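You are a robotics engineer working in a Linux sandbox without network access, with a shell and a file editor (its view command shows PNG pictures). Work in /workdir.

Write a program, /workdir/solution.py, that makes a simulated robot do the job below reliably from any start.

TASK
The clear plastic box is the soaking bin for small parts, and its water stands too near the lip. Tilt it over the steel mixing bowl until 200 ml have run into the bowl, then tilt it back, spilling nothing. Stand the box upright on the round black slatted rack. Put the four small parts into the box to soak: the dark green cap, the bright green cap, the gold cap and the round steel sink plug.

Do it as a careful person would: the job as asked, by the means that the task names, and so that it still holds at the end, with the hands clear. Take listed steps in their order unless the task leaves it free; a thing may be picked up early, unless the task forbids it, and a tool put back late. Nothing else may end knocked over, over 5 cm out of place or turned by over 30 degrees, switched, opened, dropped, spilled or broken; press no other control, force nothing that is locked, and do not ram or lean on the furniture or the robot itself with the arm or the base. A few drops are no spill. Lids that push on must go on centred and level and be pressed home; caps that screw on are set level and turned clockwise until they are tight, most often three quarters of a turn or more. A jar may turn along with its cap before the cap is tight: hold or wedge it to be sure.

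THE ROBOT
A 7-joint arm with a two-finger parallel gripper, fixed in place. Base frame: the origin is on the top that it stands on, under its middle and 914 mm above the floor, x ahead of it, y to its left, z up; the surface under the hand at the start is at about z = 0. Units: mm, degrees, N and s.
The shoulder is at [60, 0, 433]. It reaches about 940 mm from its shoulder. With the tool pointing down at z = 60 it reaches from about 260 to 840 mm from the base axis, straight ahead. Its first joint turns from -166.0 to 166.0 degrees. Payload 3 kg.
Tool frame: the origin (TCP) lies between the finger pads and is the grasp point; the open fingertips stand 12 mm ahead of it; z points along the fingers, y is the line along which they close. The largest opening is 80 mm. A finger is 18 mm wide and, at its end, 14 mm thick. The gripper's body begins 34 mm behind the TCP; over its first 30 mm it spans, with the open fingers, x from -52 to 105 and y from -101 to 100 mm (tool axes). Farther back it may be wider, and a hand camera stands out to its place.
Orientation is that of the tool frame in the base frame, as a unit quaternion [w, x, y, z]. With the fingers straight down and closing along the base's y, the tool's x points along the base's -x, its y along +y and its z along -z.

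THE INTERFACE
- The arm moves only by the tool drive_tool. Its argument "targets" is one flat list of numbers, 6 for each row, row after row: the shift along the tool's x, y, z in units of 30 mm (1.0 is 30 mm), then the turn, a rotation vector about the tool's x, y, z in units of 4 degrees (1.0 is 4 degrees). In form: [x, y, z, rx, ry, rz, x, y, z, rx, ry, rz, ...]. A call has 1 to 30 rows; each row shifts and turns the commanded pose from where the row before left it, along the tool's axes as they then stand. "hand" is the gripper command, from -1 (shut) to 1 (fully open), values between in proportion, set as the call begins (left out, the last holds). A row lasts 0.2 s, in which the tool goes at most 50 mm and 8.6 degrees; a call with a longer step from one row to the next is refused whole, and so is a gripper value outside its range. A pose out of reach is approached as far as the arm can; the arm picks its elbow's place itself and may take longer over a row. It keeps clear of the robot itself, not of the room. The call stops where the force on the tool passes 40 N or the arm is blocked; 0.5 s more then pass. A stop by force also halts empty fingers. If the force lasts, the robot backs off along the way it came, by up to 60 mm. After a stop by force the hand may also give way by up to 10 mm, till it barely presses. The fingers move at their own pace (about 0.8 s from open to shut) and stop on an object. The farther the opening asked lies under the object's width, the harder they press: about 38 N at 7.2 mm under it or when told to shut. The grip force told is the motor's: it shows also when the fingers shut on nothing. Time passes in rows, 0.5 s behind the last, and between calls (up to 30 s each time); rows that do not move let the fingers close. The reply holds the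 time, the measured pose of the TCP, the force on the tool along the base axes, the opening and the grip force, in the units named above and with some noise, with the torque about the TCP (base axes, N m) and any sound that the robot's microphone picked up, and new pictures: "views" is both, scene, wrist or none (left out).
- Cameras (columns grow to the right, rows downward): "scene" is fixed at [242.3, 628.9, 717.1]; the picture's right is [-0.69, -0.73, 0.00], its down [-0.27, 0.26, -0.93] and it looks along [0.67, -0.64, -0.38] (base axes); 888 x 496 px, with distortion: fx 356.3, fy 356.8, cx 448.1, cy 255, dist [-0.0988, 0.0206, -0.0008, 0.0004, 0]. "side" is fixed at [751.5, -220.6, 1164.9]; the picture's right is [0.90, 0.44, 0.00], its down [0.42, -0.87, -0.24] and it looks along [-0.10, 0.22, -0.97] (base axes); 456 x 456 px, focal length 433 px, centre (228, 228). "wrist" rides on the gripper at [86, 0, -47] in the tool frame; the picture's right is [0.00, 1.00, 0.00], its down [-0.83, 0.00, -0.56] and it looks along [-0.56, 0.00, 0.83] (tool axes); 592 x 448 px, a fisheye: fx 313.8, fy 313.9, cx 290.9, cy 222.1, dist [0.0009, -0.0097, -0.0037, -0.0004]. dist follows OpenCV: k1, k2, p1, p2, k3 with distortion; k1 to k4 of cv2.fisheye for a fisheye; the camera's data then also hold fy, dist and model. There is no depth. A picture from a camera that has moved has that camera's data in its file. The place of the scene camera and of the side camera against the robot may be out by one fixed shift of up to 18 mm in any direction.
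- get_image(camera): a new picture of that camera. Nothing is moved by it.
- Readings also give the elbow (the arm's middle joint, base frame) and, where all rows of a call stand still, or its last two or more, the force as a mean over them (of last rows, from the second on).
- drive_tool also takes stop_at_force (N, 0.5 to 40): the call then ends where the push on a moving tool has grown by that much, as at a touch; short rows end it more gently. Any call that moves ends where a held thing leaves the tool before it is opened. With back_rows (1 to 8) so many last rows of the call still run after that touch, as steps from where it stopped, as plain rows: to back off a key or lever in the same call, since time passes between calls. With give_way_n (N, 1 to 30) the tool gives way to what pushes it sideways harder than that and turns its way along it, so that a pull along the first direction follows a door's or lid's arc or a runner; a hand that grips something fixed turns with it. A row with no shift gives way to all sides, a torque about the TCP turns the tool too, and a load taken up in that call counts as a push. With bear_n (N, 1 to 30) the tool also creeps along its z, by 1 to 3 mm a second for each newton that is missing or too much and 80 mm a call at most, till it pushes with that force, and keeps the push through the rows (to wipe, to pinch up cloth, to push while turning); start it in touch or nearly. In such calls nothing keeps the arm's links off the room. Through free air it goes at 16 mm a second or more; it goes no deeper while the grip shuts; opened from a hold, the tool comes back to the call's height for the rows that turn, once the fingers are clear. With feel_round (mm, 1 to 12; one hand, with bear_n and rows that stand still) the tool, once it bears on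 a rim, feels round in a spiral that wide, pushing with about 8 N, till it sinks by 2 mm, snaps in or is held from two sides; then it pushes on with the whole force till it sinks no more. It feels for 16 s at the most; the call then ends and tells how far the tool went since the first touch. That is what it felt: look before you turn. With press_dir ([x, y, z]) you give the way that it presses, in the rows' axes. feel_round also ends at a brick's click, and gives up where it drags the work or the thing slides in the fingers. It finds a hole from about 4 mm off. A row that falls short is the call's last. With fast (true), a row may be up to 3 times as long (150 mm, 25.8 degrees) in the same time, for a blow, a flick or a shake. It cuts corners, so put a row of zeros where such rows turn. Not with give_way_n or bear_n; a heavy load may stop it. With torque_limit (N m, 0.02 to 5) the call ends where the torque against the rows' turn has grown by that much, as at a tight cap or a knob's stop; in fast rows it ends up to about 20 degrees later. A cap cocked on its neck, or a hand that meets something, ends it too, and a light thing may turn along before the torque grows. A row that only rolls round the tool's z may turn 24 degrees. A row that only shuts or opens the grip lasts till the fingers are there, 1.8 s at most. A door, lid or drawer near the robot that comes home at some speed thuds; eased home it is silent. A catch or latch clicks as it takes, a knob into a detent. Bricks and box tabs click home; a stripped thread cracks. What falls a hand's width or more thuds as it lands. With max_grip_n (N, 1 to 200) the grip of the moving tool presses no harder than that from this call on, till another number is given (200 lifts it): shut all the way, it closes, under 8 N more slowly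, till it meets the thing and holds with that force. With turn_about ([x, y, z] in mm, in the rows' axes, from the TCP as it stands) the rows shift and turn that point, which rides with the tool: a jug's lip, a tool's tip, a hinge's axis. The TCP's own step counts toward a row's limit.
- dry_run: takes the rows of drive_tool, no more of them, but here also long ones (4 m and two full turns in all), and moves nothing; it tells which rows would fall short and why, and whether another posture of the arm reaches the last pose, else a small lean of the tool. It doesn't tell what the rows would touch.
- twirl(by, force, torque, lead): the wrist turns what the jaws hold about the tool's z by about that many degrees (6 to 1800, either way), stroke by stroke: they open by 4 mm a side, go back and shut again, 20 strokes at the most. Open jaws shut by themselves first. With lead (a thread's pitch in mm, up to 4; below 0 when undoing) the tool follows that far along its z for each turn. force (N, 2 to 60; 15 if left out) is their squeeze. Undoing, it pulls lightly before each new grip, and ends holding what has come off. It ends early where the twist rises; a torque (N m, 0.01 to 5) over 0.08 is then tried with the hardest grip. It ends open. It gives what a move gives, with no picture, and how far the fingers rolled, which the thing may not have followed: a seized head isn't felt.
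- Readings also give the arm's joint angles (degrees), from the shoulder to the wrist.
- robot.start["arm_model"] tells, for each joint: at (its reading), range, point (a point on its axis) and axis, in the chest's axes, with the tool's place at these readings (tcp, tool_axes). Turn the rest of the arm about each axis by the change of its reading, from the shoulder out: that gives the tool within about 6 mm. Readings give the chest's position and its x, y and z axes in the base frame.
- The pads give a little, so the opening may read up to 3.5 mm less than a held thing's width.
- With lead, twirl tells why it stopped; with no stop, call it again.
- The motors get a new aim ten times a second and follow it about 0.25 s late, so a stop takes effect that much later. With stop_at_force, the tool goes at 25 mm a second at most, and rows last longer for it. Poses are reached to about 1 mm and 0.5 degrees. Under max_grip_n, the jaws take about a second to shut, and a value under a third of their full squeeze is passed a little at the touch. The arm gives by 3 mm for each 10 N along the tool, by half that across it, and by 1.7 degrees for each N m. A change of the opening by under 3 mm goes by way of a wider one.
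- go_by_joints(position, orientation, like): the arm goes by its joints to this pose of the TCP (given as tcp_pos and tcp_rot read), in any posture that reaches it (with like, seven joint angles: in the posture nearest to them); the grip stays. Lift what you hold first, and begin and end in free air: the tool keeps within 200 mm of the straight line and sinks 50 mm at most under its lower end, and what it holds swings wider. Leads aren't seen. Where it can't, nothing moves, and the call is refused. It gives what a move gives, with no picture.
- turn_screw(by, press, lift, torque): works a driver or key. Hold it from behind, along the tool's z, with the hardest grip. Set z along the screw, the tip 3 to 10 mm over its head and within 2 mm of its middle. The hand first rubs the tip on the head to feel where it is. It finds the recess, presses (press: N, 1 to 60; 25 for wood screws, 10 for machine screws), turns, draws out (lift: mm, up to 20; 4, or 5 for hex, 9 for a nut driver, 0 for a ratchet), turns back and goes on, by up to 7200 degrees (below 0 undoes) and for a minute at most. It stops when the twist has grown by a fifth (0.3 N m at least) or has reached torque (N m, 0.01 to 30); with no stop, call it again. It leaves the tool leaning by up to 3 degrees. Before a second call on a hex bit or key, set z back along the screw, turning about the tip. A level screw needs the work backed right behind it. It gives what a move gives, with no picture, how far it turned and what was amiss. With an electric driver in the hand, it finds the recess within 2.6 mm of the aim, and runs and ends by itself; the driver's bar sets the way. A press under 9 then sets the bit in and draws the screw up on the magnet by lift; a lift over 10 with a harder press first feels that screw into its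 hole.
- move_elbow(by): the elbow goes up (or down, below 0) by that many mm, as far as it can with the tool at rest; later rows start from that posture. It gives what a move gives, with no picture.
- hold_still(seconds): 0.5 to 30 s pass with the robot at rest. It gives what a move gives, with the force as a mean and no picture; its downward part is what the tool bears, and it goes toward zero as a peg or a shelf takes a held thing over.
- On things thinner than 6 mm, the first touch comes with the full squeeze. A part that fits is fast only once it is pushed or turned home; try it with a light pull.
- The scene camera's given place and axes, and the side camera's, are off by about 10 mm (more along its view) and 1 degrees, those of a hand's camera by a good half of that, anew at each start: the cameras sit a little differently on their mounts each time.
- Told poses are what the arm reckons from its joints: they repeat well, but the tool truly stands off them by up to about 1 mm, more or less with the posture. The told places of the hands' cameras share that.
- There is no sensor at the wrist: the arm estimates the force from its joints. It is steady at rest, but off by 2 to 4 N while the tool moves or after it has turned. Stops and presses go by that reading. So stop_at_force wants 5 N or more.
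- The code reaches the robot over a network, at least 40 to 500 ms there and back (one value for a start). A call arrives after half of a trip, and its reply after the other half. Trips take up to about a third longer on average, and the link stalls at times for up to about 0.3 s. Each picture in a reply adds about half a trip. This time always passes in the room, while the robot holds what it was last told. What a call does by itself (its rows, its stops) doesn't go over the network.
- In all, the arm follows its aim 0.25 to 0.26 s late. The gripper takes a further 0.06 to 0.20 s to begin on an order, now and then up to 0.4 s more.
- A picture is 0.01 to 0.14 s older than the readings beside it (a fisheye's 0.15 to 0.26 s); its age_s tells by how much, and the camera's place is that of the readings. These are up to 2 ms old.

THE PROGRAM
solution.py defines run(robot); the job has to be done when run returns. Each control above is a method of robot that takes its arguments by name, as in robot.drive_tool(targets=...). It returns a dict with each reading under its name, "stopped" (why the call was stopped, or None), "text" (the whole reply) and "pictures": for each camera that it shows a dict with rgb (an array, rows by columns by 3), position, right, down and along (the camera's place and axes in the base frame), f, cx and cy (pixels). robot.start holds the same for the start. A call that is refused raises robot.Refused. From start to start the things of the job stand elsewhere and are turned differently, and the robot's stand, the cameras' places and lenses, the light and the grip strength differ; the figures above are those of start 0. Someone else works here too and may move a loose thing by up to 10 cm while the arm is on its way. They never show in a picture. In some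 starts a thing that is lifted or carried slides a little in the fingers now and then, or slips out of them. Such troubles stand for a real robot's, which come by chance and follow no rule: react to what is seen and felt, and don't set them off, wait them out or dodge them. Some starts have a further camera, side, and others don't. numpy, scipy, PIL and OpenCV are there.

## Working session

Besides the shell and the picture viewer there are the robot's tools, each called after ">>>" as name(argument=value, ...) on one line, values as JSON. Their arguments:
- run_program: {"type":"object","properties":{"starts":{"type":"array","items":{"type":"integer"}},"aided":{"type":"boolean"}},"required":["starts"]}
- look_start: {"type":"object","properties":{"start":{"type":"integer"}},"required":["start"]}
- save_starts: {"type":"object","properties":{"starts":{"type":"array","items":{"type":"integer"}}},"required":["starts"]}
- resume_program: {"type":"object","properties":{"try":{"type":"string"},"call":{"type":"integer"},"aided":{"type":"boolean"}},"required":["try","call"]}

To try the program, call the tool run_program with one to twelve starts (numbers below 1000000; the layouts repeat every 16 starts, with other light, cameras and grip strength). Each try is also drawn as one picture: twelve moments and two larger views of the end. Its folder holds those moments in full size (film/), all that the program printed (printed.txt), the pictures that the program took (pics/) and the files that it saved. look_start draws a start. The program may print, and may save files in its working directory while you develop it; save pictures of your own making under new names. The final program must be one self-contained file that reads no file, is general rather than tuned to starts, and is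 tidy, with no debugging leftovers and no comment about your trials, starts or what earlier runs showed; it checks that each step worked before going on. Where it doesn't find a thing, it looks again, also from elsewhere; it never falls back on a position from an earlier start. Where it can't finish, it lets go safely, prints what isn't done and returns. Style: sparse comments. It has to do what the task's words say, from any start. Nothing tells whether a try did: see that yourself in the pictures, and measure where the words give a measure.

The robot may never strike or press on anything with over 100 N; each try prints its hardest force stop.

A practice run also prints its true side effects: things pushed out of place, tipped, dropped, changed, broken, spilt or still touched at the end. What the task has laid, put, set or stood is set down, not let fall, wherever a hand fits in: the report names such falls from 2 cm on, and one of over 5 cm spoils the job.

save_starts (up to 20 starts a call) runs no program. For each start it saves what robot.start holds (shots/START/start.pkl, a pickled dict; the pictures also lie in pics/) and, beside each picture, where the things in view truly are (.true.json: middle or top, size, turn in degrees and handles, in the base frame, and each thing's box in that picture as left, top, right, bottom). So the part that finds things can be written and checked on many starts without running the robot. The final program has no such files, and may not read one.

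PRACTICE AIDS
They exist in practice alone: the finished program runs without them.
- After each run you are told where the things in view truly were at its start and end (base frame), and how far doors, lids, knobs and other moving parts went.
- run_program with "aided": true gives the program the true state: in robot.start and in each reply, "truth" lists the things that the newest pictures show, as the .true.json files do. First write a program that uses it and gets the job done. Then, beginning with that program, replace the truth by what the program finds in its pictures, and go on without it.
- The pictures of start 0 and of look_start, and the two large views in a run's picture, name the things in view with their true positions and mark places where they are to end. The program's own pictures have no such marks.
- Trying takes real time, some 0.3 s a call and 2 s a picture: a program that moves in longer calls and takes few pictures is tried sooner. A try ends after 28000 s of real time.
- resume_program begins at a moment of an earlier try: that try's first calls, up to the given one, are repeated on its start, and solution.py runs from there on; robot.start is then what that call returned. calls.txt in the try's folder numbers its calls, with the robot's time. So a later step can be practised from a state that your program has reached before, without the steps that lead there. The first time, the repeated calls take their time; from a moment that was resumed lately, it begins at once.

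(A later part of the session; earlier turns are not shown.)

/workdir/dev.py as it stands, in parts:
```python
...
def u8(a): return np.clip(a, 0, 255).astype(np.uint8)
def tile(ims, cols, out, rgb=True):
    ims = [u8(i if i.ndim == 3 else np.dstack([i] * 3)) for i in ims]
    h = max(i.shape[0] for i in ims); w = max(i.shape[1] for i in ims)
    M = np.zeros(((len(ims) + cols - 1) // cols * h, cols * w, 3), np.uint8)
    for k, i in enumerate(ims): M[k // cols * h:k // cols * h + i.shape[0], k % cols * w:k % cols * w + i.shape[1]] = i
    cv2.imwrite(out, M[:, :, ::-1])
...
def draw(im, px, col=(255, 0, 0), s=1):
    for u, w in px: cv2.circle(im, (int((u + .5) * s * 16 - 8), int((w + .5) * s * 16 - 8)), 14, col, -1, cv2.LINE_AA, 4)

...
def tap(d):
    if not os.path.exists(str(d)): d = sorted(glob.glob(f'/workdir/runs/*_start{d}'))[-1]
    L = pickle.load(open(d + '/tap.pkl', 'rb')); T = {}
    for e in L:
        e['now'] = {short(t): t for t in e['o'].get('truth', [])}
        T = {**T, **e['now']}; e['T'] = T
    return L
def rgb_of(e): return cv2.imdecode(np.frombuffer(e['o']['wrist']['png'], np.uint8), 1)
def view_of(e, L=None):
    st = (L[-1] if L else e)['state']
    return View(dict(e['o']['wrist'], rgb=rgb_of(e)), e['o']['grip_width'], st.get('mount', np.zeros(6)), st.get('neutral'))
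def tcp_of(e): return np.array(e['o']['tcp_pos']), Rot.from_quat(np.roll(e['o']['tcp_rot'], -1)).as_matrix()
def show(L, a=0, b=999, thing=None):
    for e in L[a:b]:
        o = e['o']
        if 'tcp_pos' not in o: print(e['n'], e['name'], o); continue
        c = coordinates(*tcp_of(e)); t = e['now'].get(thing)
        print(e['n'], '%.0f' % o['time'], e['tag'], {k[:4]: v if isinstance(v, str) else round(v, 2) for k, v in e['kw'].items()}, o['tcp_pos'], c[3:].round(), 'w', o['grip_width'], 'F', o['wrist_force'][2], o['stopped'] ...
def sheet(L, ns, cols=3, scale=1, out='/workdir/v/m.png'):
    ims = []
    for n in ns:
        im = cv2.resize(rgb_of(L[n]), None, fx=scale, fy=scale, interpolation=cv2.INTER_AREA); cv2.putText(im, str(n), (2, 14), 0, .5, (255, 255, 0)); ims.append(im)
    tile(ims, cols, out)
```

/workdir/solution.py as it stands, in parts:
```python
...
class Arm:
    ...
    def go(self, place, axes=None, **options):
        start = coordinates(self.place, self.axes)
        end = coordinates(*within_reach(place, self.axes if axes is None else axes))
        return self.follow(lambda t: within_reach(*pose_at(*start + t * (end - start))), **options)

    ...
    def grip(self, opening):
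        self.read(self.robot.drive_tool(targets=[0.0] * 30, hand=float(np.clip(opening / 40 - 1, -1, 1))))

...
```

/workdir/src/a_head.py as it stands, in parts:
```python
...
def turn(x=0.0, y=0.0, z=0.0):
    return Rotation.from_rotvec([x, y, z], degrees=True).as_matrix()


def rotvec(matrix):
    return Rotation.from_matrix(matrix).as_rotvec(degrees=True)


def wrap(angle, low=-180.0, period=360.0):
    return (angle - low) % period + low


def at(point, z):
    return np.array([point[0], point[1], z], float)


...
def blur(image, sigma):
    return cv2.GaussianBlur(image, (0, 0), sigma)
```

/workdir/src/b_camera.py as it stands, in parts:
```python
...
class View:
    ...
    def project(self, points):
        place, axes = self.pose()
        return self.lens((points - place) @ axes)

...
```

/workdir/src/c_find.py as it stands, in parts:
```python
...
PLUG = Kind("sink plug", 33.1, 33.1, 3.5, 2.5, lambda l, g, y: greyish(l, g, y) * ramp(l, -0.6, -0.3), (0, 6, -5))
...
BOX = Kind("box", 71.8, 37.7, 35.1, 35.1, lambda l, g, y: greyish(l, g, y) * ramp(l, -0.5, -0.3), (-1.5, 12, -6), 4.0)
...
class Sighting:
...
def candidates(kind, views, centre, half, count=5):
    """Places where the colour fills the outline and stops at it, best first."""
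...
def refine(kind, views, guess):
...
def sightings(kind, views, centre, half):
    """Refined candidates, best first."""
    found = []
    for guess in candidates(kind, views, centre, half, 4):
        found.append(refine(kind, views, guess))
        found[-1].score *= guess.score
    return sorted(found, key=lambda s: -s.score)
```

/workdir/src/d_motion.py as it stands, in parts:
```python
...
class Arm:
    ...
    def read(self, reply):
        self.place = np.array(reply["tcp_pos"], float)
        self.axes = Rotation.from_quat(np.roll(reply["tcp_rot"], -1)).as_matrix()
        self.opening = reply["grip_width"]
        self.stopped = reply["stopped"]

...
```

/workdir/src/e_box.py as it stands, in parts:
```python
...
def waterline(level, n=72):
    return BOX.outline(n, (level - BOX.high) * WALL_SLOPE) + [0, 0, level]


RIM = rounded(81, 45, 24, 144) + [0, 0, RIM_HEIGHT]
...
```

```bash
cd /workdir && cat > t.py <<'E'
from dev import *
for s in sys.argv[1:]:
    L=tap(s); print('==',s); last=None
    for e in L[47:]:
        if 'box' in e['now']:
            t=e['now']['box']; k=(t['centre'],t['yaw'],t['tilt'],e['now'].get('rack',{}).get('centre'))
            if last is None or k[:3]!=last[:3]: print(e['n'],'%.0f'%e['o']['time'],e['tag'][-16:],k,e['o']['tcp_pos'][2])
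            last=k
E
python3 t.py 148 155 150 | cut -c1-150
```

```text
== 148
47 144 ox/view_past_box ([359.0, -156.0, 78.0], -163.0, 0, [356.0, -157.0, 9.0]) 94.3
48 146 tand_box/feel/go ([358.0, -157.0, 53.0], -163.0, 0, [356.0, -157.0, 9.0]) 69.5
49 149 tand_box/feel/go ([358.0, -157.0, 48.0], -163.0, 0, [356.0, -157.0, 9.0]) 64.9
92 229 soak/grip ([354.0, -159.0, 48.0], -164.0, 0, [356.0, -157.0, 9.0]) 60.2
146 331 soak/feel/go ([354.0, -158.0, 48.0], -163.0, 0, [356.0, -157.0, 9.0]) 54.2
148 335 soak/grip ([371.0, -153.0, 48.0], -165.0, 0, [356.0, -157.0, 9.0]) 54.2
== 155
47 129 ox/view_past_box ([408.0, 195.0, 78.0], 179.0, 0, [409.0, 193.0, 9.0]) 94.4
48 132 tand_box/feel/go ([409.0, 194.0, 54.0], 179.0, 0, [409.0, 193.0, 9.0]) 69.7
49 134 tand_box/feel/go ([408.0, 195.0, 48.0], 179.0, 0, [409.0, 193.0, 9.0]) 64.3
92 205 soak/grip ([405.0, 194.0, 48.0], 178.0, 0, [409.0, 193.0, 9.0]) 61.4
134 280 soak/grip ([416.0, 192.0, 48.0], 172.0, 0, [409.0, 193.0, 9.0]) 52.5
135 282 soak/go ([417.0, 192.0, 48.0], 172.0, 0, [409.0, 193.0, 9.0]) 100.2
== 150
47 144 ox/view_past_box ([310.0, -169.0, 77.0], 176.0, 0, [310.0, -170.0, 9.0]) 93.8
48 146 tand_box/feel/go ([311.0, -169.0, 53.0], 176.0, 1, [310.0, -170.0, 9.0]) 69.7
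49 149 tand_box/feel/go ([310.0, -169.0, 49.0], 176.0, 0, [310.0, -170.0, 9.0]) 65.1
50 151 stand_box/grip ([310.0, -169.0, 48.0], 176.0, 0, [310.0, -170.0, 9.0]) 65.2
92 230 soak/grip ([305.0, -170.0, 48.0], 175.0, 0, [310.0, -170.0, 9.0]) 60.5
```

```bash
cd /workdir && python3 - <<'E' | cut -c1-200
from dev import *
L=tap(148); show(L,89,94,'bright'); show(L,124,131,'plug'); show(L,141,151,'plug')
L=tap(155); show(L,127,137,'plug')
E
```

```text
89 222 soak/go {'targ': 5} [336.6, -174.4, 117.9] [-41.  -0.   0.] w 30.5 F -0.9  ([336.0, -175.0, 106.0], 87.0, 1, [96.0, 115.0])
90 226 soak/feel/go {'targ': 15, 'stop': 6} [338.3, -181.0, 60.2] [-40.  -0.   0.] w 30.5 F 0.4  ([338.0, -182.0, 48.0], 87.0, 1, [38.0, 57.0])
91 227 soak {'targ': 1, 'view': 'wrist'} [338.2, -180.9, 60.2] [-40.  -0.   0.] w 30.5 F 0.3  ([338.0, -182.0, 48.0], 87.0, 1, [38.0, 57.0])
92 229 soak/grip {'targ': 5, 'hand': -0.11} [338.2, -180.9, 60.2] [-40.  -0.   0.] w 35.6 F -0.1  ([331.0, -184.0, 31.0], 85.0, 0, [22.0, 40.0])
93 231 soak/go {'targ': 7} [338.0, -180.8, 99.4] [-40.  -0.   0.] w 35.6 F -1.6  ([331.0, -184.0, 31.0], 85.0, 0, [22.0, 40.0])
124 287 soak/pick/move/go {'targ': 4} [363.3, 101.4, 60.5] [31. -0.  0.] w 43.5 F 0.3  ([362.0, 101.0, 14.0], -12.0, 0, [0.0, 27.0])
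125 290 soak/pick/feel/go {'targ': 10, 'stop': 8.0} [363.8, 101.3, 25.8] [30.  0. -0.] w 43.5 F 0.3  ([362.0, 101.0, 14.0], -12.0, 0, [0.0, 27.0])
126 292 soak/pick/grip {'targ': 5, 'hand': -1.0} [363.5, 101.4, 26.7] [30.  0. -0.] w 19.9 F 0.2  ([363.0, 100.0, 14.0], -12.0, 0, [0.0, 27.0])
127 293 soak/pick {'targ': 1, 'view': 'wrist'} [363.5, 101.4, 26.7] [30.  0. -0.] w 19.9 F 0.0  ([363.0, 100.0, 14.0], -12.0, 0, [0.0, 27.0])
128 296 soak/pick/go {'targ': 10} [362.8, 101.4, 136.5] [30. -0. -0.] w 0.0 F 0.4 stopped in row 8: the held thing left the tool; the commanded pose is now the measured one ([361.0, 100.0, 14.0], -17.
129 298 soak/pick/grip {'targ': 5, 'hand': 0.1} [362.4, 101.5, 135.7] [30. -0. -0.] w 43.8 F 0.8  ([361.0, 100.0, 14.0], -17.0, 0, [0.0, 27.0])
130 300 soak/pick/go {'targ': 5} [362.8, 101.1, 185.4] [30. -0. -0.] w 43.8 F 0.5  ([361.0, 100.0, 14.0], -17.0, 0, [0.0, 27.0])
141 318 soak/pick {'targ': 1, 'view': 'wrist'} [362.7, 100.3, 26.9] [30. -0.  0.] w 19.5 F 0.1  ([362.0, 99.0, 14.0], -17.0, 0, [0.0, 27.0])
142 321 soak/pick/go {'targ': 10} [361.8, 100.2, 185.2] [30. -0. -0.] w 19.5 F -1.0  ([361.0, 99.0, 172.0], -20.0, 0, [158.0, 186.0])Traceback (most recent call last):
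  File "<stdin>", line 2, in <module>
  File "/workdir/dev.py", line 61, in show
    print(e['n'], '%.0f' % o['time'], e['tag'], {k[:4]: v if isinstance(v, str) else round(v, 2) for k, v in e['kw'].items()}, o['tcp_pos'], c[3:].round(), 'w', o['grip_width'], 'F', o['wrist_force'][2], o['stopped'] or '', (t['centre'], t['yaw'], t['tilt'], t['foot_top_z']) if t else '')
                                                                                     ~~~~~^^^^^^
TypeError: type list doesn't define __round__ method
```

```bash
cd /workdir && python3 - <<'E'
s=open('dev.py').read()
s=s.replace("{k[:4]: v if isinstance(v, str) else round(v, 2) for k, v in e['kw'].items()}","' '.join('%s=%s'%(k[:4], v if isinstance(v, str) else round(v, 2)) for k, v in e['kw'].items() if not isinstance(v,list) and k!='targets')").replace("o['stopped'] or '', (t","(o['stopped'] or '')[15:50], (t")
open('dev.py','w').write(s)
E
python3 - <<'E' | cut -c1-200
from dev import *
L=tap(148); show(L,143,151,'plug'); print(L[148]['o']['text'][:600])
L=tap(155); show(L,131,137,'plug')
sheet(tap(148),[91,95,147,151],2,0.9)
E
```

```text
143 324 soak/swing  [389.9, -148.3, 174.7] [-49.  -0.  -0.] w 19.5 F -2.8  ([389.0, -147.0, 161.0], -142.0, 0, [148.0, 175.0])
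144 325 soak view=wrist [390.0, -147.9, 175.5] [-49.  -0.  -0.] w 19.5 F -2.7  ([389.0, -147.0, 162.0], -142.0, 0, [148.0, 176.0])
145 327 soak/go  [389.9, -147.4, 117.5] [-49.   0.   0.] w 19.5 F -2.7  ([389.0, -146.0, 104.0], -142.0, 0, [90.0, 118.0])
146 331 soak/feel/go stop=6 [389.7, -147.4, 54.2] [-49.   0.   0.] w 19.5 F -0.4  ([389.0, -147.0, 41.0], -142.0, 0, [27.0, 54.0])
147 332 soak view=wrist [389.7, -147.4, 54.2] [-49.   0.   0.] w 19.5 F -0.5  ([389.0, -147.0, 41.0], -142.0, 0, [27.0, 54.0])
148 335 soak/grip hand=-0.39 [389.7, -147.4, 54.2] [-49.   0.   0.] w 24.5 F 0.3  ([389.0, -148.0, 37.0], -142.0, 3, [22.0, 53.0])
149 337 soak/go  [389.7, -146.8, 99.6] [-49.   0.   0.] w 24.5 F -0.2  ([389.0, -148.0, 37.0], -142.0, 3, [22.0, 53.0])
150 339 soak/rise/go  [390.1, -147.4, 174.6] [-49.   0.   0.] w 24.5 F 0.0  ([390.0, -148.0, 37.0], -142.0, 3, [22.0, 53.0])
time: 334.7
tcp_pos: [389.7, -147.4, 54.2]
tcp_rot: [-0.001, 0.596, 0.803, 0.0]
wrist_force: [-0.4, -0.6, 0.3]
mean force: [-0.14, -0.51, 0.39]
ft_torque: [0.14, 0.05, -0.07]
grip_width: 24.5
gripper_force: 0.1
joint angles: [-24.3, 33.1, 1.1, 154.3, 4.3, -7.4, 45.6]
elbow: [281.3, -97.9, 653.1]
joints allow a turn about the tool's z of: [130.0, -320.0]
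chest position: [-0.1, 0.0, 433.0]
chest axes: [[1.0, 0.0, 0.0], [0.0, 1.0, 0.0], [0.0, 0.0, 1.0]]
131 274 soak/go  [441.4, 193.4, 118.5] [62.  0. -0.] w 20.1 F -1.6  ([442.0, 193.0, 106.0], -108.0, 0, [92.0, 120.0])
132 278 soak/feel/go stop=6 [441.7, 193.1, 52.5] [63.  0. -0.] w 20.1 F 1.6  ([442.0, 193.0, 40.0], -108.0, 0, [26.0, 54.0])
133 278 soak view=wrist [441.7, 193.1, 52.3] [63.  0. -0.] w 20.1 F 0.5  ([442.0, 193.0, 40.0], -108.0, 0, [26.0, 54.0])
134 280 soak/grip hand=-0.37 [441.8, 193.2, 52.5] [63. -0.  0.] w 25.2 F 0.5  ([440.0, 188.0, 37.0], -115.0, 3, [22.0, 53.0])
135 282 soak/go  [440.7, 193.2, 100.2] [62. -0.  0.] w 25.2 F -0.6  ([443.0, 188.0, 36.0], -115.0, 0, [22.0, 49.0])
136 284 soak/rise/go  [440.6, 193.0, 174.2] [62. -0.  0.] w 25.2 F -0.6  ([443.0, 188.0, 36.0], -115.0, 0, [22.0, 49.0])
```

View /workdir/v/m.png

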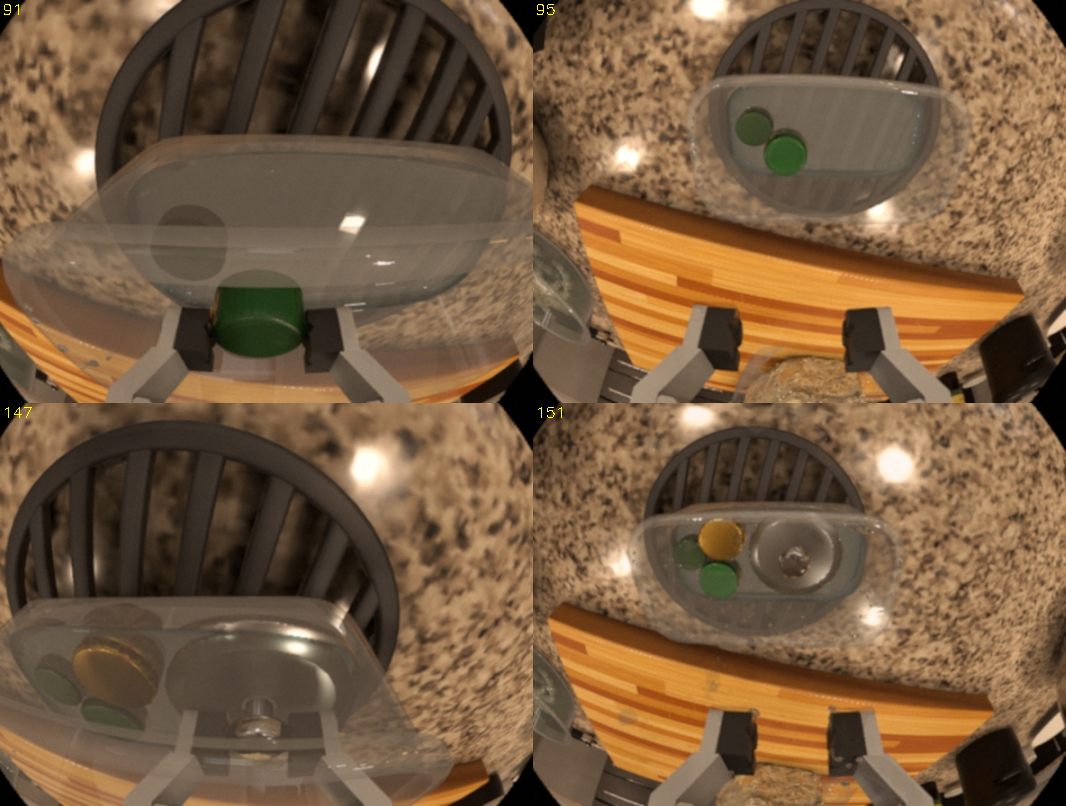

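```bash
cd /workdir && cat > t.py <<'E'
from dev import *
for d in sorted(glob.glob('runs/012_*')):
    L=tap(d); out=[]
    for i,e in enumerate(L):
        if e['tag']=='soak/grip':
            a=L[i-1]; B=a['T']['box']; p,R=tcp_of(a)
            y=rotvec(e['state']['box'][1])[2]; ty=y+wrap(B['yaw']-y,-90,180); M=turn(z=ty)
            rel=(p-at(B['centre'],18))@M
            mv=(np.array(L[i+1]['T']['box']['centre'])-B['centre'])@M
            out.append('(%.0f,%.0f,%.0f) %.1f>%.1f %.1fs mv %.0f'%(*rel,a['o']['grip_width'],e['o']['grip_width'],e['o']['time']-a['o']['time'],mv[0]))
    print(d[-3:],' | '.join(out))
E
python3 t.py
```

```text
144 (-49,1,75) 23.9>28.9 2.4s mv 0 | (-25,-18,45) 30.4>35.4 2.0s mv -4 | (-12,17,36) 31.7>36.7 2.2s mv 0 | (36,0,36) 19.5>24.4 2.4s mv 4
145 (-48,1,74) 24.0>29.1 1.9s mv 0 | (-25,-19,43) 30.6>35.7 2.0s mv -1 | (-14,16,35) 31.5>36.6 2.0s mv 0
146 (-48,2,55) 24.0>28.9 2.1s mv 0 | (-26,-17,41) 30.8>35.6 2.1s mv -4 | (-13,16,35) 31.3>36.5 2.4s mv 0 | (36,-1,35) 19.4>24.6 2.0s mv 4
147 (-45,2,56) 23.7>28.8 2.1s mv 0 | (-25,-18,44) 30.7>35.7 1.9s mv -5 | (-11,18,36) 31.5>36.3 1.9s mv 0 | (37,-1,36) 19.7>24.8 2.2s mv 13
148 (-50,2,75) 24.1>29.1 2.4s mv 0 | (-26,-17,42) 30.5>35.6 2.3s mv -4 | (-11,17,36) 31.6>36.5 2.2s mv 0 | (37,-0,36) 19.5>24.5 2.3s mv 18
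149 (-47,1,56) 23.8>28.8 1.8s mv 0 | (-24,-17,42) 30.5>35.6 2.0s mv -4 | (-10,17,36) 31.4>36.4 1.7s mv 0 | (37,-1,36) 19.3>24.4 2.1s mv 1
150 (-50,3,75) 24.1>29.2 2.2s mv 0 | (-26,-18,43) 30.7>35.9 2.1s mv -5 | (-11,18,36) 31.8>36.6 2.2s mv 0
151 (-49,3,74) 24.1>29.1 2.6s mv 0 | (-25,-15,43) 30.7>35.7 2.4s mv 0 | (-15,16,43) 31.6>36.6 2.4s mv 0 | (34,3,44) 19.9>24.9 2.4s mv 0
152 (-51,2,75) 23.7>28.8 2.0s mv 0 | (-27,-18,46) 30.4>35.4 2.0s mv 0 | (-17,16,36) 31.7>36.8 2.0s mv 0 | (32,-0,36) 19.3>24.4 2.0s mv 0
153 (-49,4,74) 23.8>28.6 2.0s mv 0 | (-24,-15,47) 30.2>35.3 2.0s mv 0 | (-15,17,35) 31.5>36.5 2.2s mv 0 | (34,1,42) 19.3>24.3 2.2s mv 1
154 (-45,3,74) 24.1>29.0 1.7s mv 0 | (-21,-16,40) 30.4>35.6 2.1s mv 0 | (-11,16,34) 32.0>37.0 2.0s mv 0 | (36,-1,35) 19.5>24.8 2.1s mv 3
155 (-50,2,74) 23.8>28.9 1.9s mv 0 | (-25,-17,43) 30.9>35.7 2.2s mv -3 | (-14,17,35) 31.6>36.4 1.8s mv 0 | (37,0,34) 20.1>25.2 1.8s mv 12
```

```bash
cd /workdir && cat > probe.py <<'E'

def run(robot):
    arm = Arm(robot)
    def T():
        o = robot.drive_tool(targets=[0.0]*6, views="wrist") if not hasattr(T,'s') else robot.hold_still(seconds=0.5)
        T.s = 1; arm.read(o)
        return {t['name']: t for t in o['truth']}
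    def rel():
        t = T(); b = t['food box']; M = turn(z=wrap(b['yaw'], -90, 180))
        return at(b['centre'], 18), M, t
    c, M, t = rel()
    arm.go(c + M @ [29, 0, 36], speed=3)
    for w in (24.5, 29, 33, 37, 41, 45, 49):
        arm.grip(w); c2, M2, t = rel()
        print(w, arm.opening, ((arm.place - c) @ M).round(1), 'box moved', ((c2 - c) @ M).round(1), t['food box']['tilt'], 'plug', ((np.array(t['plug']['centre']) - c) @ M).round(1))
E
cat src/*.py probe.py > solution.py
```

```text
(no output)
```

>>> resume_program(try="runs/012_start148", call=147, aided=true)

```text
start 148: the program ran to its end; ended at 359 s after 16 calls; force stops 0; side effects: none; picture: runs/013_start148/film.png
truly, at the start (base frame, mm): food box middle [607.0, -184.0, 30.0], turned -98.0 degrees; steel mixing bowl middle [878.0, -116.0, 63.0], turned -89.0 degrees; trivet middle [356.0, -157.0, 9.0], turned -89.0 degrees; green bottle cap middle [620.0, 0.0, 8.0], turned 180.0 degrees; plug middle [362.0, 101.0, 14.0], turned -12.0 degrees; lid middle [400.0, 10.0, 10.0], turned 180.0 degrees; lid middle [300.0, 20.0, 9.0], turned 180.0 degrees; kataifi pastry strip middle [420.0, -592.0, 126.0]; kataifi pastry strip middle [421.0, -589.0, 114.0]; kataifi pastry strip middle [466.0, -593.0, 128.0]; kataifi pastry strip middle [462.0, -601.0, 117.0]; kataifi pastry strip middle [510.0, -602.0, 126.0]; kataifi pastry strip middle [509.0, -602.0, 114.0]; clear plastic bag middle [463.0, -599.0, 88.0]; kataifi pastry bundle middle [465.0, -595.0, 74.0]; butcher block board middle [440.0, -515.0, 19.0], turned 180.0 degrees
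truly, at the end (base frame, mm): food box middle [358.0, -154.0, 48.0], turned -163.0 degrees; steel mixing bowl middle [878.0, -116.0, 63.0], turned -89.0 degrees; trivet middle [356.0, -157.0, 9.0], turned -89.0 degrees; green bottle cap middle [308.0, -167.0, 30.0], turned 168.0 degrees; plug middle [385.0, -146.0, 36.0], turned -143.0 degrees; lid middle [327.0, -146.0, 32.0], turned 167.0 degrees; lid middle [335.0, -180.0, 31.0], turned 87.0 degrees; butcher block board middle [440.0, -515.0, 19.0], turned 180.0 degrees; white enamel bowl middle [25.0, -265.0, 39.0], turned 180.0 degrees; kataifi pastry strip middle [421.0, -589.0, 114.0]; kataifi pastry strip middle [420.0, -592.0, 126.0]
24.5 24.5 [29.5 -0.1 35.8] box moved [0.3 1.  0. ] 0 plug [28.5  0.7 18. ]
29 28.6 [29.5 -0.1 35.8] box moved [0.3 1.  0. ] 0 plug [28.5  0.7 18. ]
33 32.5 [29.5 -0.1 35.8] box moved [0.3 1.  0. ] 0 plug [28.5  0.7 18. ]
37 37.5 [29.5 -0.1 35.8] box moved [0.3 1.  0. ] 0 plug [28.5  0.7 18. ]
41 40.5 [29.5 -0.1 35.8] box moved [1.5 1.6 0. ] 0 plug [30.7  1.1 18. ]
45 44.5 [29.5 -0.1 35.8] box moved [3.7 2.  0. ] 0 plug [31.9  1.7 18. ]
49 49.6 [29.5 -0.1 35.8] box moved [5.  2.7 0. ] 0 plug [33.2  2.4 18. ]
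```

```bash
cd /workdir && cat > probe.py <<'E'

def run(robot):
    arm = Arm(robot)
    def T():
        o = robot.drive_tool(targets=[0.0]*6, views="wrist") if not hasattr(T,'s') else robot.hold_still(seconds=0.5)
        T.s = 1; arm.read(o)
        return {t['name']: t for t in o['truth']}
    def rel():
        t = T(); b = t['food box']; M = turn(z=wrap(b['yaw'], -90, 180))
        return at(b['centre'], 18), M, t
    for x, how in [(x, h) for x in (35.5,) for h in ('soft', 'step', 'full', 'soft', 'step', 'full')] + [(34, 'full'), (32.5, 'full'), (34, 'soft'), (36.5, 'soft')]:
        c, M, t = rel()
        arm.go(c + M @ [x, 0, 36], speed=3)
        w = arm.opening; f = None
        if how == 'soft':
            o = robot.drive_tool(targets=[0.0]*18, max_grip_n=6); f = o['gripper_force'], o['grip_width']
        if how == 'step':
            o = robot.drive_tool(targets=[0.0]*18, hand=(w - 3.2) / 40 - 1); f = o['gripper_force'], o['grip_width']
        arm.grip(w + 5); c2, M2, t = rel()
        print(how, f, w, arm.opening, ((arm.place - c) @ M).round(1), 'box moved', ((c2 - c) @ M).round(1), 'plug', ((np.array(t['plug']['centre']) - c) @ M).round(1), t['plug']['tilt'])
        arm.go(c2 + M2 @ [30, 0, 36], speed=3) if False else None
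        p = np.array(t['plug']['centre'])
        arm.go(at(p, 48), speed=3)
        arm.read(robot.drive_tool(targets=[0.0]*30, hand=-1, max_grip_n=200))
        arm.go(at(p, 54), speed=3)
E
cat src/*.py probe.py > solution.py
```

```text
(no output)
```

>>> resume_program(try="runs/012_start148", call=147, aided=true)

```text
start 148: the program ran to its end; ended at 463 s after 76 calls; force stops 0; side effects: spilled 8 ml or g; sink run sink drain1 plug is still touched; something was spilt; picture: runs/014_start148/film.png
truly, at the start (base frame, mm): food box middle [607.0, -184.0, 30.0], turned -98.0 degrees; steel mixing bowl middle [878.0, -116.0, 63.0], turned -89.0 degrees; trivet middle [356.0, -157.0, 9.0], turned -89.0 degrees; green bottle cap middle [620.0, 0.0, 8.0], turned 180.0 degrees; plug middle [362.0, 101.0, 14.0], turned -12.0 degrees; lid middle [400.0, 10.0, 10.0], turned 180.0 degrees; lid middle [300.0, 20.0, 9.0], turned 180.0 degrees; kataifi pastry strip middle [420.0, -592.0, 126.0]; kataifi pastry strip middle [421.0, -589.0, 114.0]; kataifi pastry strip middle [466.0, -593.0, 128.0]; kataifi pastry strip middle [462.0, -601.0, 117.0]; kataifi pastry strip middle [510.0, -602.0, 126.0]; kataifi pastry strip middle [509.0, -602.0, 114.0]; clear plastic bag middle [463.0, -599.0, 88.0]; kataifi pastry bundle middle [465.0, -595.0, 74.0]; butcher block board middle [440.0, -515.0, 19.0], turned 180.0 degrees
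truly, at the end (base frame, mm): food box middle [373.0, -148.0, 48.0], turned -157.0 degrees; steel mixing bowl middle [878.0, -116.0, 63.0], turned -89.0 degrees; trivet middle [356.0, -157.0, 9.0], turned -89.0 degrees; green bottle cap middle [322.0, -167.0, 30.0], turned -174.0 degrees; plug middle [403.0, -135.0, 40.0], turned -144.0 degrees; butcher block board middle [440.0, -515.0, 19.0], turned 180.0 degrees; white enamel bowl middle [25.0, -265.0, 39.0], turned 180.0 degrees
soft (7.2, 20.0) 19.5 24.8 [35.9  0.3 36. ] box moved [3.5 1.  0. ] plug [37.   1.2 18. ] 0
step (11.6, 19.7) 19.5 24.8 [35.5 -0.4 36.1] box moved [ 1.  -0.3  0. ] plug [36.4 -0.7 18. ] 0
full None 19.5 24.5 [36.2 -0.6 36.3] box moved [2.2 0.4 0. ] plug [36.4 -0.7 18. ] 0
soft (6.3, 19.9) 19.5 24.9 [35.4  0.2 35.7] box moved [1.2 0.7 0. ] plug [35.7  0.6 18. ] 0
step (11.8, 19.7) 19.5 24.8 [35.5  0.  36.2] box moved [ 1.9 -0.6  0. ] plug [36.4 -0.7 18. ] 0
full None 19.5 24.5 [35.8  0.1 35.9] box moved [4.4 0.7 0. ] plug [37.6 -0.  18. ] 0
full None 19.5 24.5 [34.5 -0.1 36.6] box moved [3.2 0.1 0. ] plug [36.4 -0.7 18. ] 0
full None 19.5 24.5 [32.5 -0.3 35.7] box moved [0. 0. 0.] plug [32.3 -0.5 18. ] 0
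soft (6.0, 19.7) 19.5 24.1 [33.9 -0.5 36.5] box moved [2.2 0.4 0. ] plug [32.5  3.7 18. ] 0
soft (6.6, 19.9) 19.5 25.3 [36.7  0.4 35.5] box moved [5.8 0.8 0. ] plug [38.5  1.1 18. ] 0
```

```bash
cd /workdir && python3 - <<'E'
s=open('probe.py').read()
a=s.index('    for x, how in'); b=s.index('\n',a)
s=s[:a]+"    for x, how in [(34.3, 7), (34.3, 6), (34, 8), (34.3, 4), (33, 10), (34.3, 7), (34.3, 5), (34.3, 3.3), (31, 2), (34.3, 6)]:"+s[b:]
s=s.replace('arm.grip(w + 5)','arm.grip(w + how)')
open('probe.py','w').write(s)
E
cat src/*.py probe.py > solution.py
```

```text
(no output)
```

>>> resume_program(try="runs/012_start148", call=147, aided=true)

```text
start 148: the program ran to its end; ended at 455 s after 70 calls; force stops 0; side effects: spilled 10 ml or g; sink run sink drain1 plug is still touched; something was spilt; picture: runs/015_start148/film.png
truly, at the start (base frame, mm): food box middle [607.0, -184.0, 30.0], turned -98.0 degrees; steel mixing bowl middle [878.0, -116.0, 63.0], turned -89.0 degrees; trivet middle [356.0, -157.0, 9.0], turned -89.0 degrees; green bottle cap middle [620.0, 0.0, 8.0], turned 180.0 degrees; plug middle [362.0, 101.0, 14.0], turned -12.0 degrees; lid middle [400.0, 10.0, 10.0], turned 180.0 degrees; lid middle [300.0, 20.0, 9.0], turned 180.0 degrees; kataifi pastry strip middle [420.0, -592.0, 126.0]; kataifi pastry strip middle [421.0, -589.0, 114.0]; kataifi pastry strip middle [466.0, -593.0, 128.0]; kataifi pastry strip middle [462.0, -601.0, 117.0]; kataifi pastry strip middle [510.0, -602.0, 126.0]; kataifi pastry strip middle [509.0, -602.0, 114.0]; clear plastic bag middle [463.0, -599.0, 88.0]; kataifi pastry bundle middle [465.0, -595.0, 74.0]; butcher block board middle [440.0, -515.0,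 19.0], turned 180.0 degrees
truly, at the end (base frame, mm): food box middle [368.0, -158.0, 48.0], turned -164.0 degrees; steel mixing bowl middle [878.0, -116.0, 63.0], turned -89.0 degrees; trivet middle [356.0, -157.0, 9.0], turned -89.0 degrees; green bottle cap middle [312.0, -165.0, 30.0], turned 154.0 degrees; plug middle [399.0, -150.0, 40.0], turned -146.0 degrees; lid middle [337.0, -149.0, 32.0], turned 173.0 degrees; butcher block board middle [440.0, -515.0, 19.0], turned 180.0 degrees; white enamel bowl middle [25.0, -265.0, 39.0], turned 180.0 degrees; kataifi pastry strip middle [421.0, -589.0, 114.0]; kataifi pastry strip middle [420.0, -592.0, 126.0]
7 None 19.5 26.5 [35.  -0.1 36.1] box moved [ 2.  -3.7  0. ] plug [34.3 -7.4 19. ] 2
6 None 19.5 25.3 [34.3 -0.6 35.9] box moved [6.7 2.7 0. ] plug [31.6  4.5 18. ] 0
8 None 19.5 27.4 [33.9  0.1 35.7] box moved [ 1.9 -0.6  0. ] plug [35.2 -0.7 18. ] 0
4 None 19.5 23.5 [34.6 -0.6 36.1] box moved [ 1.  -0.3  0. ] plug [35.4  0.2 18. ] 0
10 None 19.5 29.5 [32.8 -0.8 35.8] box moved [ 1.  -0.3  0. ] plug [33.2 -0.2 18. ] 0
7 None 19.3 26.3 [34.8  0.1 36.8] box moved [0. 0. 0.] plug [34.5  0.5 18. ] 0
5 None 19.5 24.5 [34.5  0.2 36.7] box moved [0. 0. 0.] plug [34.2 -0.4 18. ] 0
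3.3 None 19.5 22.5 [34.   0.  36.4] box moved [ 1.9 -0.6  0. ] plug [34.2 -0.4 18. ] 0
2 None 19.5 21.8 [31.   0.7 35.6] box moved [0. 0. 0.] plug [30.4  0.7 18. ] 0
6 None 19.5 25.5 [33.6 -0.1 36.5] box moved [0. 0. 0.] plug [33.2 -0.2 18. ] 0
```

```bash
cd /workdir && python3 - <<'E' | cut -c1-200
from dev import *
ims=[]
for s in (145,150):
    L=tap(s); T=L[-1]['T']['plug']; n=0
    for e in L[112:]:
        if 'wrist' in e['o']:
            v=view_of(e,L); px=v.project(np.array(T['centre']))
            f=sightings(PLUG,[v],T['centre'],100); c=candidates(PLUG,[v],np.array(T['centre']),100)
            if 0<px[0]<592 and 0<px[1]<390:
                print(s,e['n'],e['tag'][-24:],round(e['o']['tcp_pos'][2]),px.round(),[((x.place-T['centre'])[:2].round().tolist(),round(x.score,2)) for x in f[:2]],[round(x.score,2) for x in c[:2]])
                if n<3 and 'look_at' in e['tag'] or (n<3 and e['o']['tcp_pos'][2]<200):
                    n+=1; u,w=px.astype(int); im=cv2.copyMakeBorder(rgb_of(e),90,90,90,90,0)[w:w+180,u:u+180]; 
                    col=cv2.copyMakeBorder(blur(PLUG.colour(*np.moveaxis(v.tones,-1,0)),1.0)*255,90,90,90,90,0)[w:w+180,u:u+180]
                    ims+= [cv2.resize(im,None,fx=1.4,fy=1.4),cv2.resize(col,None,fx=1.4,fy=1.4)]
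tile(ims,4,'v/m.png')
E
```

```text
145 118 soak/pick/find/look_at 260 [288. 150.] [([-3.0, -4.0], np.float64(0.22)), ([107.0, -107.0], np.float64(0.05))] [np.float32(0.67), np.float32(0.22)]
145 120 pick/find/guesses/survey 430 [297. 255.] [([-3.0, -1.0], np.float64(0.35)), ([-70.0, -47.0], np.float64(0.32))] [np.float32(0.54), np.float32(0.5)]
145 122 pick/find/guesses/survey 430 [516. 173.] [([-3.0, -0.0], np.float64(0.41)), ([-89.0, -98.0], np.float64(0.03))] [np.float32(0.66), np.float32(0.2)]
145 124 pick/find/guesses/survey 430 [578.  16.] [] []
145 126 soak/pick/find/look_at 260 [289. 152.] [([-4.0, -4.0], np.float64(0.19)), ([106.0, -106.0], np.float64(0.05))] [np.float32(0.6), np.float32(0.22)]
145 128 soak/pick/find/look_at 260 [429.  55.] [([-1.0, -2.0], np.float64(0.44)), ([100.0, -42.0], np.float64(0.21))] [np.float32(0.71), np.float32(0.64)]
145 130 soak/pick/find/look_at 260 [363.  57.] [([-2.0, -1.0], np.float64(0.42)), ([75.0, -8.0], np.float64(0.13))] [np.float32(0.62), np.float32(0.46)]
145 132 soak/pick/find/look_at 260 [400. 327.] [] []
145 134 pick/find/guesses/survey 380 [150. 174.] [([-3.0, -0.0], np.float64(0.53)), ([110.0, -22.0], np.float64(0.28))] [np.float32(0.7), np.float32(0.53)]
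145 136 pick/find/guesses/survey 380 [444. 169.] [([-1.0, -2.0], np.float64(0.41)), ([62.0, -131.0], np.float64(0.15))] [np.float32(0.57), np.float32(0.28)]
145 138 pick/find/guesses/survey 380 [580.  42.] [] []
145 142 soak/pick/find/look_at 260 [290. 152.] [([-4.0, -4.0], np.float64(0.2)), ([127.0, -121.0], np.float64(0.07))] [np.float32(0.61), np.float32(0.23)]
145 144 soak/pick/find/look_at 260 [471. 287.] [([-3.0, 1.0], np.float64(0.34))] [np.float32(0.51)]
145 148 soak/pick/find/look_at 260 [294.  59.] [([-2.0, -2.0], np.float64(0.31)), ([-95.0, 77.0], np.float64(0.01))] [np.float32(0.55), np.float32(0.24)]
150 116 soak 175 [139. 338.] [([-5.0, 2.0], np.float64(0.21))] [np.float32(0.51)]
150 118 soak/pick/find/look_at 260 [287. 154.] [([-4.0, -20.0], np.float64(0.15))] [np.float32(0.64)]
150 120 pick/find/guesses/survey 430 [156. 101.] [([-1.0, 3.0], np.float64(0.59))] [np.float32(0.74)]
150 122 pick/find/guesses/survey 430 [339. 127.] [([-2.0, 0.0], np.float64(0.63)), ([120.0, -91.0], np.float64(0.26))] [np.float32(0.81), np.float32(0.47)]
150 124 pick/find/guesses/survey 430 [482.  58.] [([-2.0, -0.0], np.float64(0.39)), ([4.0, -88.0], np.float64(0.04))] [np.float32(0.64), np.float32(0.22)]
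150 126 soak/pick/find/look_at 260 [288. 154.] [([-3.0, -21.0], np.float64(0.15))] [np.float32(0.64)]
150 130 soak/pick/find/look_at 260 [527. 152.] [([-1.0, 1.0], np.float64(0.49)), ([-52.0, -61.0], np.float64(0.03))] [np.float32(0.7), np.float32(0.21)]
150 132 soak/pick/find/look_at 260 [567. 114.] [([-1.0, 1.0], np.float64(0.46))] [np.float32(0.67)]
150 136 pick/find/guesses/survey 380 [437.  25.] [([-1.0, 2.0], np.float64(0.58)), ([102.0, -65.0], np.float64(0.02))] [np.float32(0.72), np.float32(0.16)]
150 138 pick/find/guesses/survey 380 [236.  45.] [([0.0, 4.0], np.float64(0.51))] [np.float32(0.66)]
150 142 soak/pick/find/look_at 260 [286. 154.] [([-2.0, -18.0], np.float64(0.15))] [np.float32(0.65)]
```

View /workdir/v/m.png

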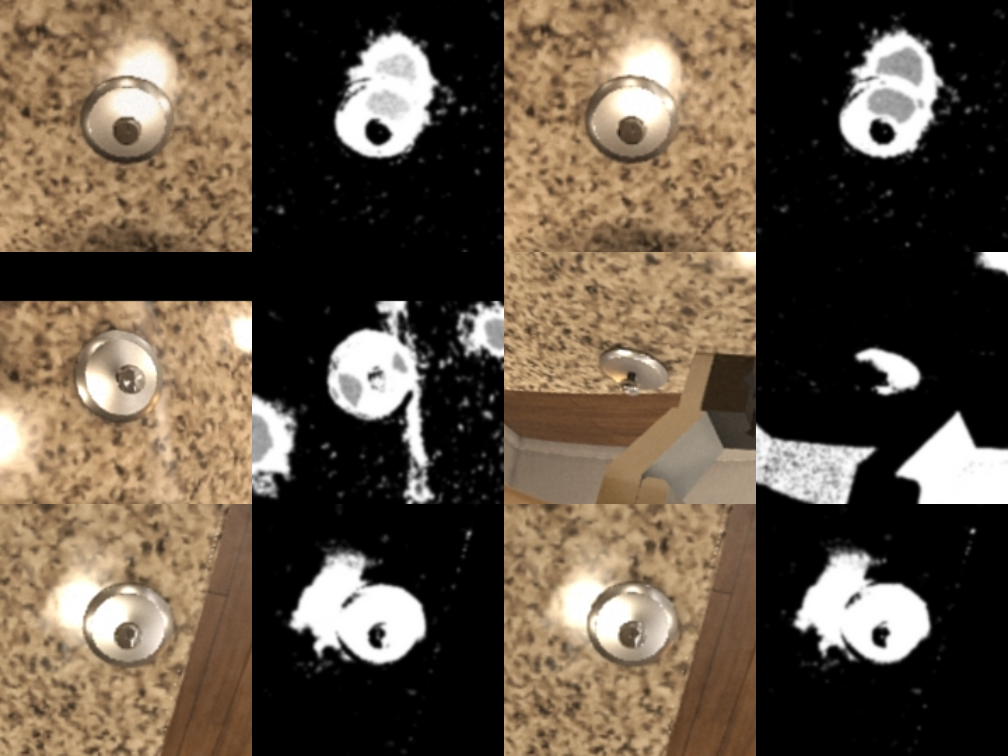

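```bash
cd /workdir && python3 - <<'E' | cut -c1-190
from dev import *
L=tap(146); show(L,126,130,'plug'); show(L,141,144,'plug')
print(151); L=tap(151); show(L,16,32,'box')
print(154); L=tap(154); show(L,17,26,'box')
for e in L[12:24]:
    b=e['state']['seen'].get('box'); print(e['n'],b and (b[0].round(1),round(b[1],1),round(b[2],2)),end='; ')
E
```

```text
126 305 soak/pick/grip hand=-1.0 [302.3, 452.1, 25.7] [30. -0. -0.] w 19.7 F 1.7  ([302.0, 453.0, 14.0], 45.0, 0, [0.0, 27.0])
127 306 soak/pick view=wrist [302.3, 452.1, 25.7] [30. -0. -0.] w 19.7 F 2.0  ([302.0, 453.0, 14.0], 45.0, 0, [0.0, 27.0])
128 308 soak/pick/go  [303.1, 452.7, 120.8] [31. -0. -0.] w 0.0 F 0.9 7: the held thing left the tool; th ([303.0, 453.0, 14.0], 53.0, 0, [0.0, 27.0])
129 310 soak/pick/grip hand=0.1 [302.6, 451.6, 118.7] [31. -0. -0.] w 43.5 F 1.0  ([303.0, 453.0, 14.0], 53.0, 0, [0.0, 27.0])
141 330 soak/pick view=wrist [301.5, 452.3, 26.2] [30. -0.  0.] w 19.4 F 1.0  ([301.0, 453.0, 14.0], 53.0, 0, [0.0, 27.0])
142 333 soak/pick/go  [301.6, 452.7, 168.7] [30. -0.  0.] w 0.0 F -0.9 10: the held thing left the tool; t ([302.0, 453.0, 14.0], 56.0, 0, [0.0, 27.0])
143 335 soak/pick/grip hand=0.1 [301.4, 452.5, 168.2] [30. -0.  0.] w 44.6 F -0.7  ([302.0, 453.0, 14.0], 56.0, 0, [0.0, 27.0])
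151
16 58 get_bearings/look_at view=wrist [714.2, -195.8, 189.8] [100.   0.   0.] w 80.0 F -2.4  ([742.0, -203.0, 30.0], -180.0, 0, [0.0, 61.0])
17 65 take_box/travel/swing  [725.4, -163.5, 189.7] [15. -5. -1.] w 80.0 F -0.1  ([742.0, -203.0, 30.0], -180.0, 0, [0.0, 61.0])
18 67 take_box/move/go hand=-0.1 [725.6, -163.9, 150.5] [15. -5. -1.] w 36.4 F -0.5  ([742.0, -203.0, 30.0], -180.0, 0, [0.0, 61.0])
19 68 take_box view=wrist [725.5, -163.9, 150.4] [15. -5. -1.] w 36.4 F 1.2  ([742.0, -203.0, 30.0], -180.0, 0, [0.0, 61.0])
20 70 take_box/rise/go  [725.8, -163.9, 190.2] [15. -5. -1.] w 36.4 F -1.2  ([742.0, -203.0, 30.0], -180.0, 0, [0.0, 61.0])
21 72 take_box/find/look_at/travel/swing  [713.4, -194.5, 259.7] [-0. -0. -0.] w 36.4 F 0.1  ([742.0, -203.0, 30.0], -180.0, 0, [0.0, 61.0])
22 73 take_box/find/look_at view=wrist [713.6, -194.4, 260.1] [ 0. -0. -0.] w 36.4 F 0.3  ([742.0, -203.0, 30.0], -180.0, 0, [0.0, 61.0])
23 76 take_box/travel/swing  [742.2, -164.6, 190.8] [14. -5. -1.] w 36.4 F -0.2  ([742.0, -203.0, 30.0], -180.0, 0, [0.0, 61.0])
24 78 take_box/move/go hand=-0.1 [742.6, -163.6, 149.3] [14. -5. -2.] w 36.4 F -0.3  ([742.0, -203.0, 30.0], -180.0, 0, [0.0, 61.0])
25 79 take_box view=wrist [742.6, -163.6, 149.5] [14. -5. -2.] w 36.4 F -0.3  ([742.0, -203.0, 30.0], -180.0, 0, [0.0, 61.0])
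26 82 take_box/move/go  [742.1, -163.7, 85.1] [14. -5. -1.] w 36.4 F 0.6  ([742.0, -203.0, 30.0], -180.0, 0, [0.0, 61.0])
27 83 take_box view=wrist [741.6, -163.6, 84.8] [14. -5. -1.] w 36.4 F 1.2  ([742.0, -203.0, 30.0], -180.0, 0, [0.0, 61.0])
28 86 take_box/feel/go stop=8.0 [742.5, -163.8, 46.4] [14. -5. -1.] w 36.4 F -0.2  ([742.0, -203.0, 30.0], -180.0, 0, [0.0, 61.0])
29 87 take_box view=wrist [742.6, -163.8, 46.5] [14. -5. -1.] w 36.4 F -0.1  ([742.0, -203.0, 30.0], -180.0, 0, [0.0, 61.0])
30 90 take_box/grip hand=-1.0 [742.6, -163.8, 46.5] [14. -5. -1.] w 2.9 F 0.8  ([742.0, -202.0, 30.0], -180.0, 0, [0.0, 61.0])
31 91 take_box view=wrist [742.6, -163.8, 46.5] [13. -5. -1.] w 2.9 F 0.6  ([742.0, -202.0, 30.0], -180.0, 0, [0.0, 61.0])
154
17 57 take_box/travel/swing  [471.9, 344.4, 190.2] [ 2. -5. -0.] w 79.9 F -1.8  ([498.0, 315.0, 30.0], -137.0, 0, [0.0, 61.0])
18 59 take_box/move/go hand=-0.1 [473.4, 343.8, 150.1] [ 3. -5. -0.] w 36.3 F -2.2  ([498.0, 315.0, 30.0], -137.0, 0, [0.0, 61.0])
19 59 take_box view=wrist [473.3, 343.7, 150.2] [ 3. -5. -0.] w 36.3 F -1.8  ([498.0, 315.0, 30.0], -137.0, 0, [0.0, 61.0])
20 62 take_box/move/go  [471.9, 351.4, 84.6] [-6. -5.  1.] w 36.3 F -2.3  ([498.0, 315.0, 30.0], -137.0, 0, [0.0, 61.0])
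21 63 take_box view=wrist [471.9, 351.2, 84.6] [-6. -5.  0.] w 36.3 F -2.3  ([498.0, 315.0, 30.0], -137.0, 0, [0.0, 61.0])
22 66 take_box/feel/go stop=8.0 [473.1, 350.5, 45.8] [-6. -5.  0.] w 36.3 F -0.3  ([498.0, 315.0, 30.0], -137.0, 0, [0.0, 61.0])
23 67 take_box view=wrist [473.1, 350.6, 45.9] [-6. -5.  0.] w 36.3 F -0.2  ([498.0, 315.0, 30.0], -137.0, 0, [0.0, 61.0])
24 69 take_box/grip hand=-1.0 [473.3, 350.7, 46.3] [-6. -5.  1.] w 3.0 F 1.5  ([491.0, 316.0, 30.0], -146.0, 0, [0.0, 61.0])
25 70 take_box view=wrist [473.3, 350.7, 46.3] [-6. -5.  1.] w 3.0 F 2.1  ([491.0, 316.0, 30.0], -146.0, 0, [0.0, 61.0])
12 None; 13 (array([498.9, 315. ,   0. ]), np.float64(42.4), np.float64(0.68)); 14 (array([498.9, 315. ,   0. ]), np.float64(42.4), np.float64(0.68)); 15 (array([498.9, 315. ,   0. ]), np.fl
```

```bash
cd /workdir && python3 - <<'E' | cut -c1-190
from dev import *
ims=[]
for s,n in ((151,16),(154,19)):
    L=tap(s); e=L[n]; v=view_of(e,L); T=e['T']['box']; im=rgb_of(e)
    f=sightings(BOX,[v],np.array(T['centre']),40); print([(x.place.round(),round(x.yaw),round(x.score,2)) for x in f],T['centre'],T['yaw'])
    print([(x.place.round(),round(x.yaw),round(x.score,2)) for x in candidates(BOX,[v],np.array(T['centre']),40)], refine(BOX,[v],Sighting(at(T['centre'],0),T['yaw'])))
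    g=u8(128+v.soft[...,1]*900); g=np.dstack([g]*3).copy()
    draw(g,v.project(at(T['centre'],0)+waterline(35.1,36)@turn(z=T['yaw']).T),(0,255,0)); draw(g,v.project(f[0].place+waterline(35.1,36)@turn(z=f[0].yaw).T))
    draw(g,v.project(at(T['centre'],0)+RIM[::4]@turn(z=T['yaw']).T),(0,0,255))
    ims+=[im[:390],g[:390]]
tile(ims,2,'v/m.png')
E
```

```text
[(array([ 726., -190.,    0.]), 162, np.float64(0.14))] [742.0, -203.0, 30.0] -180.0
[(array([ 731., -198.,    0.]), 170, np.float32(0.66))] Sighting(place=array([ 742.06, -202.81,    0.  ]), yaw=np.float64(-179.5158070867272), score=np.float64(0.8728614577173924))
[(array([498., 314.,   0.]), 43, np.float64(0.64))] [498.0, 315.0, 30.0] -137.0
[(array([491., 320.,   0.]), 40, np.float32(0.69))] Sighting(place=array([498.5, 314.4,   0. ]), yaw=np.float64(-137.3386385888523), score=np.float64(0.9358260192733437))
```

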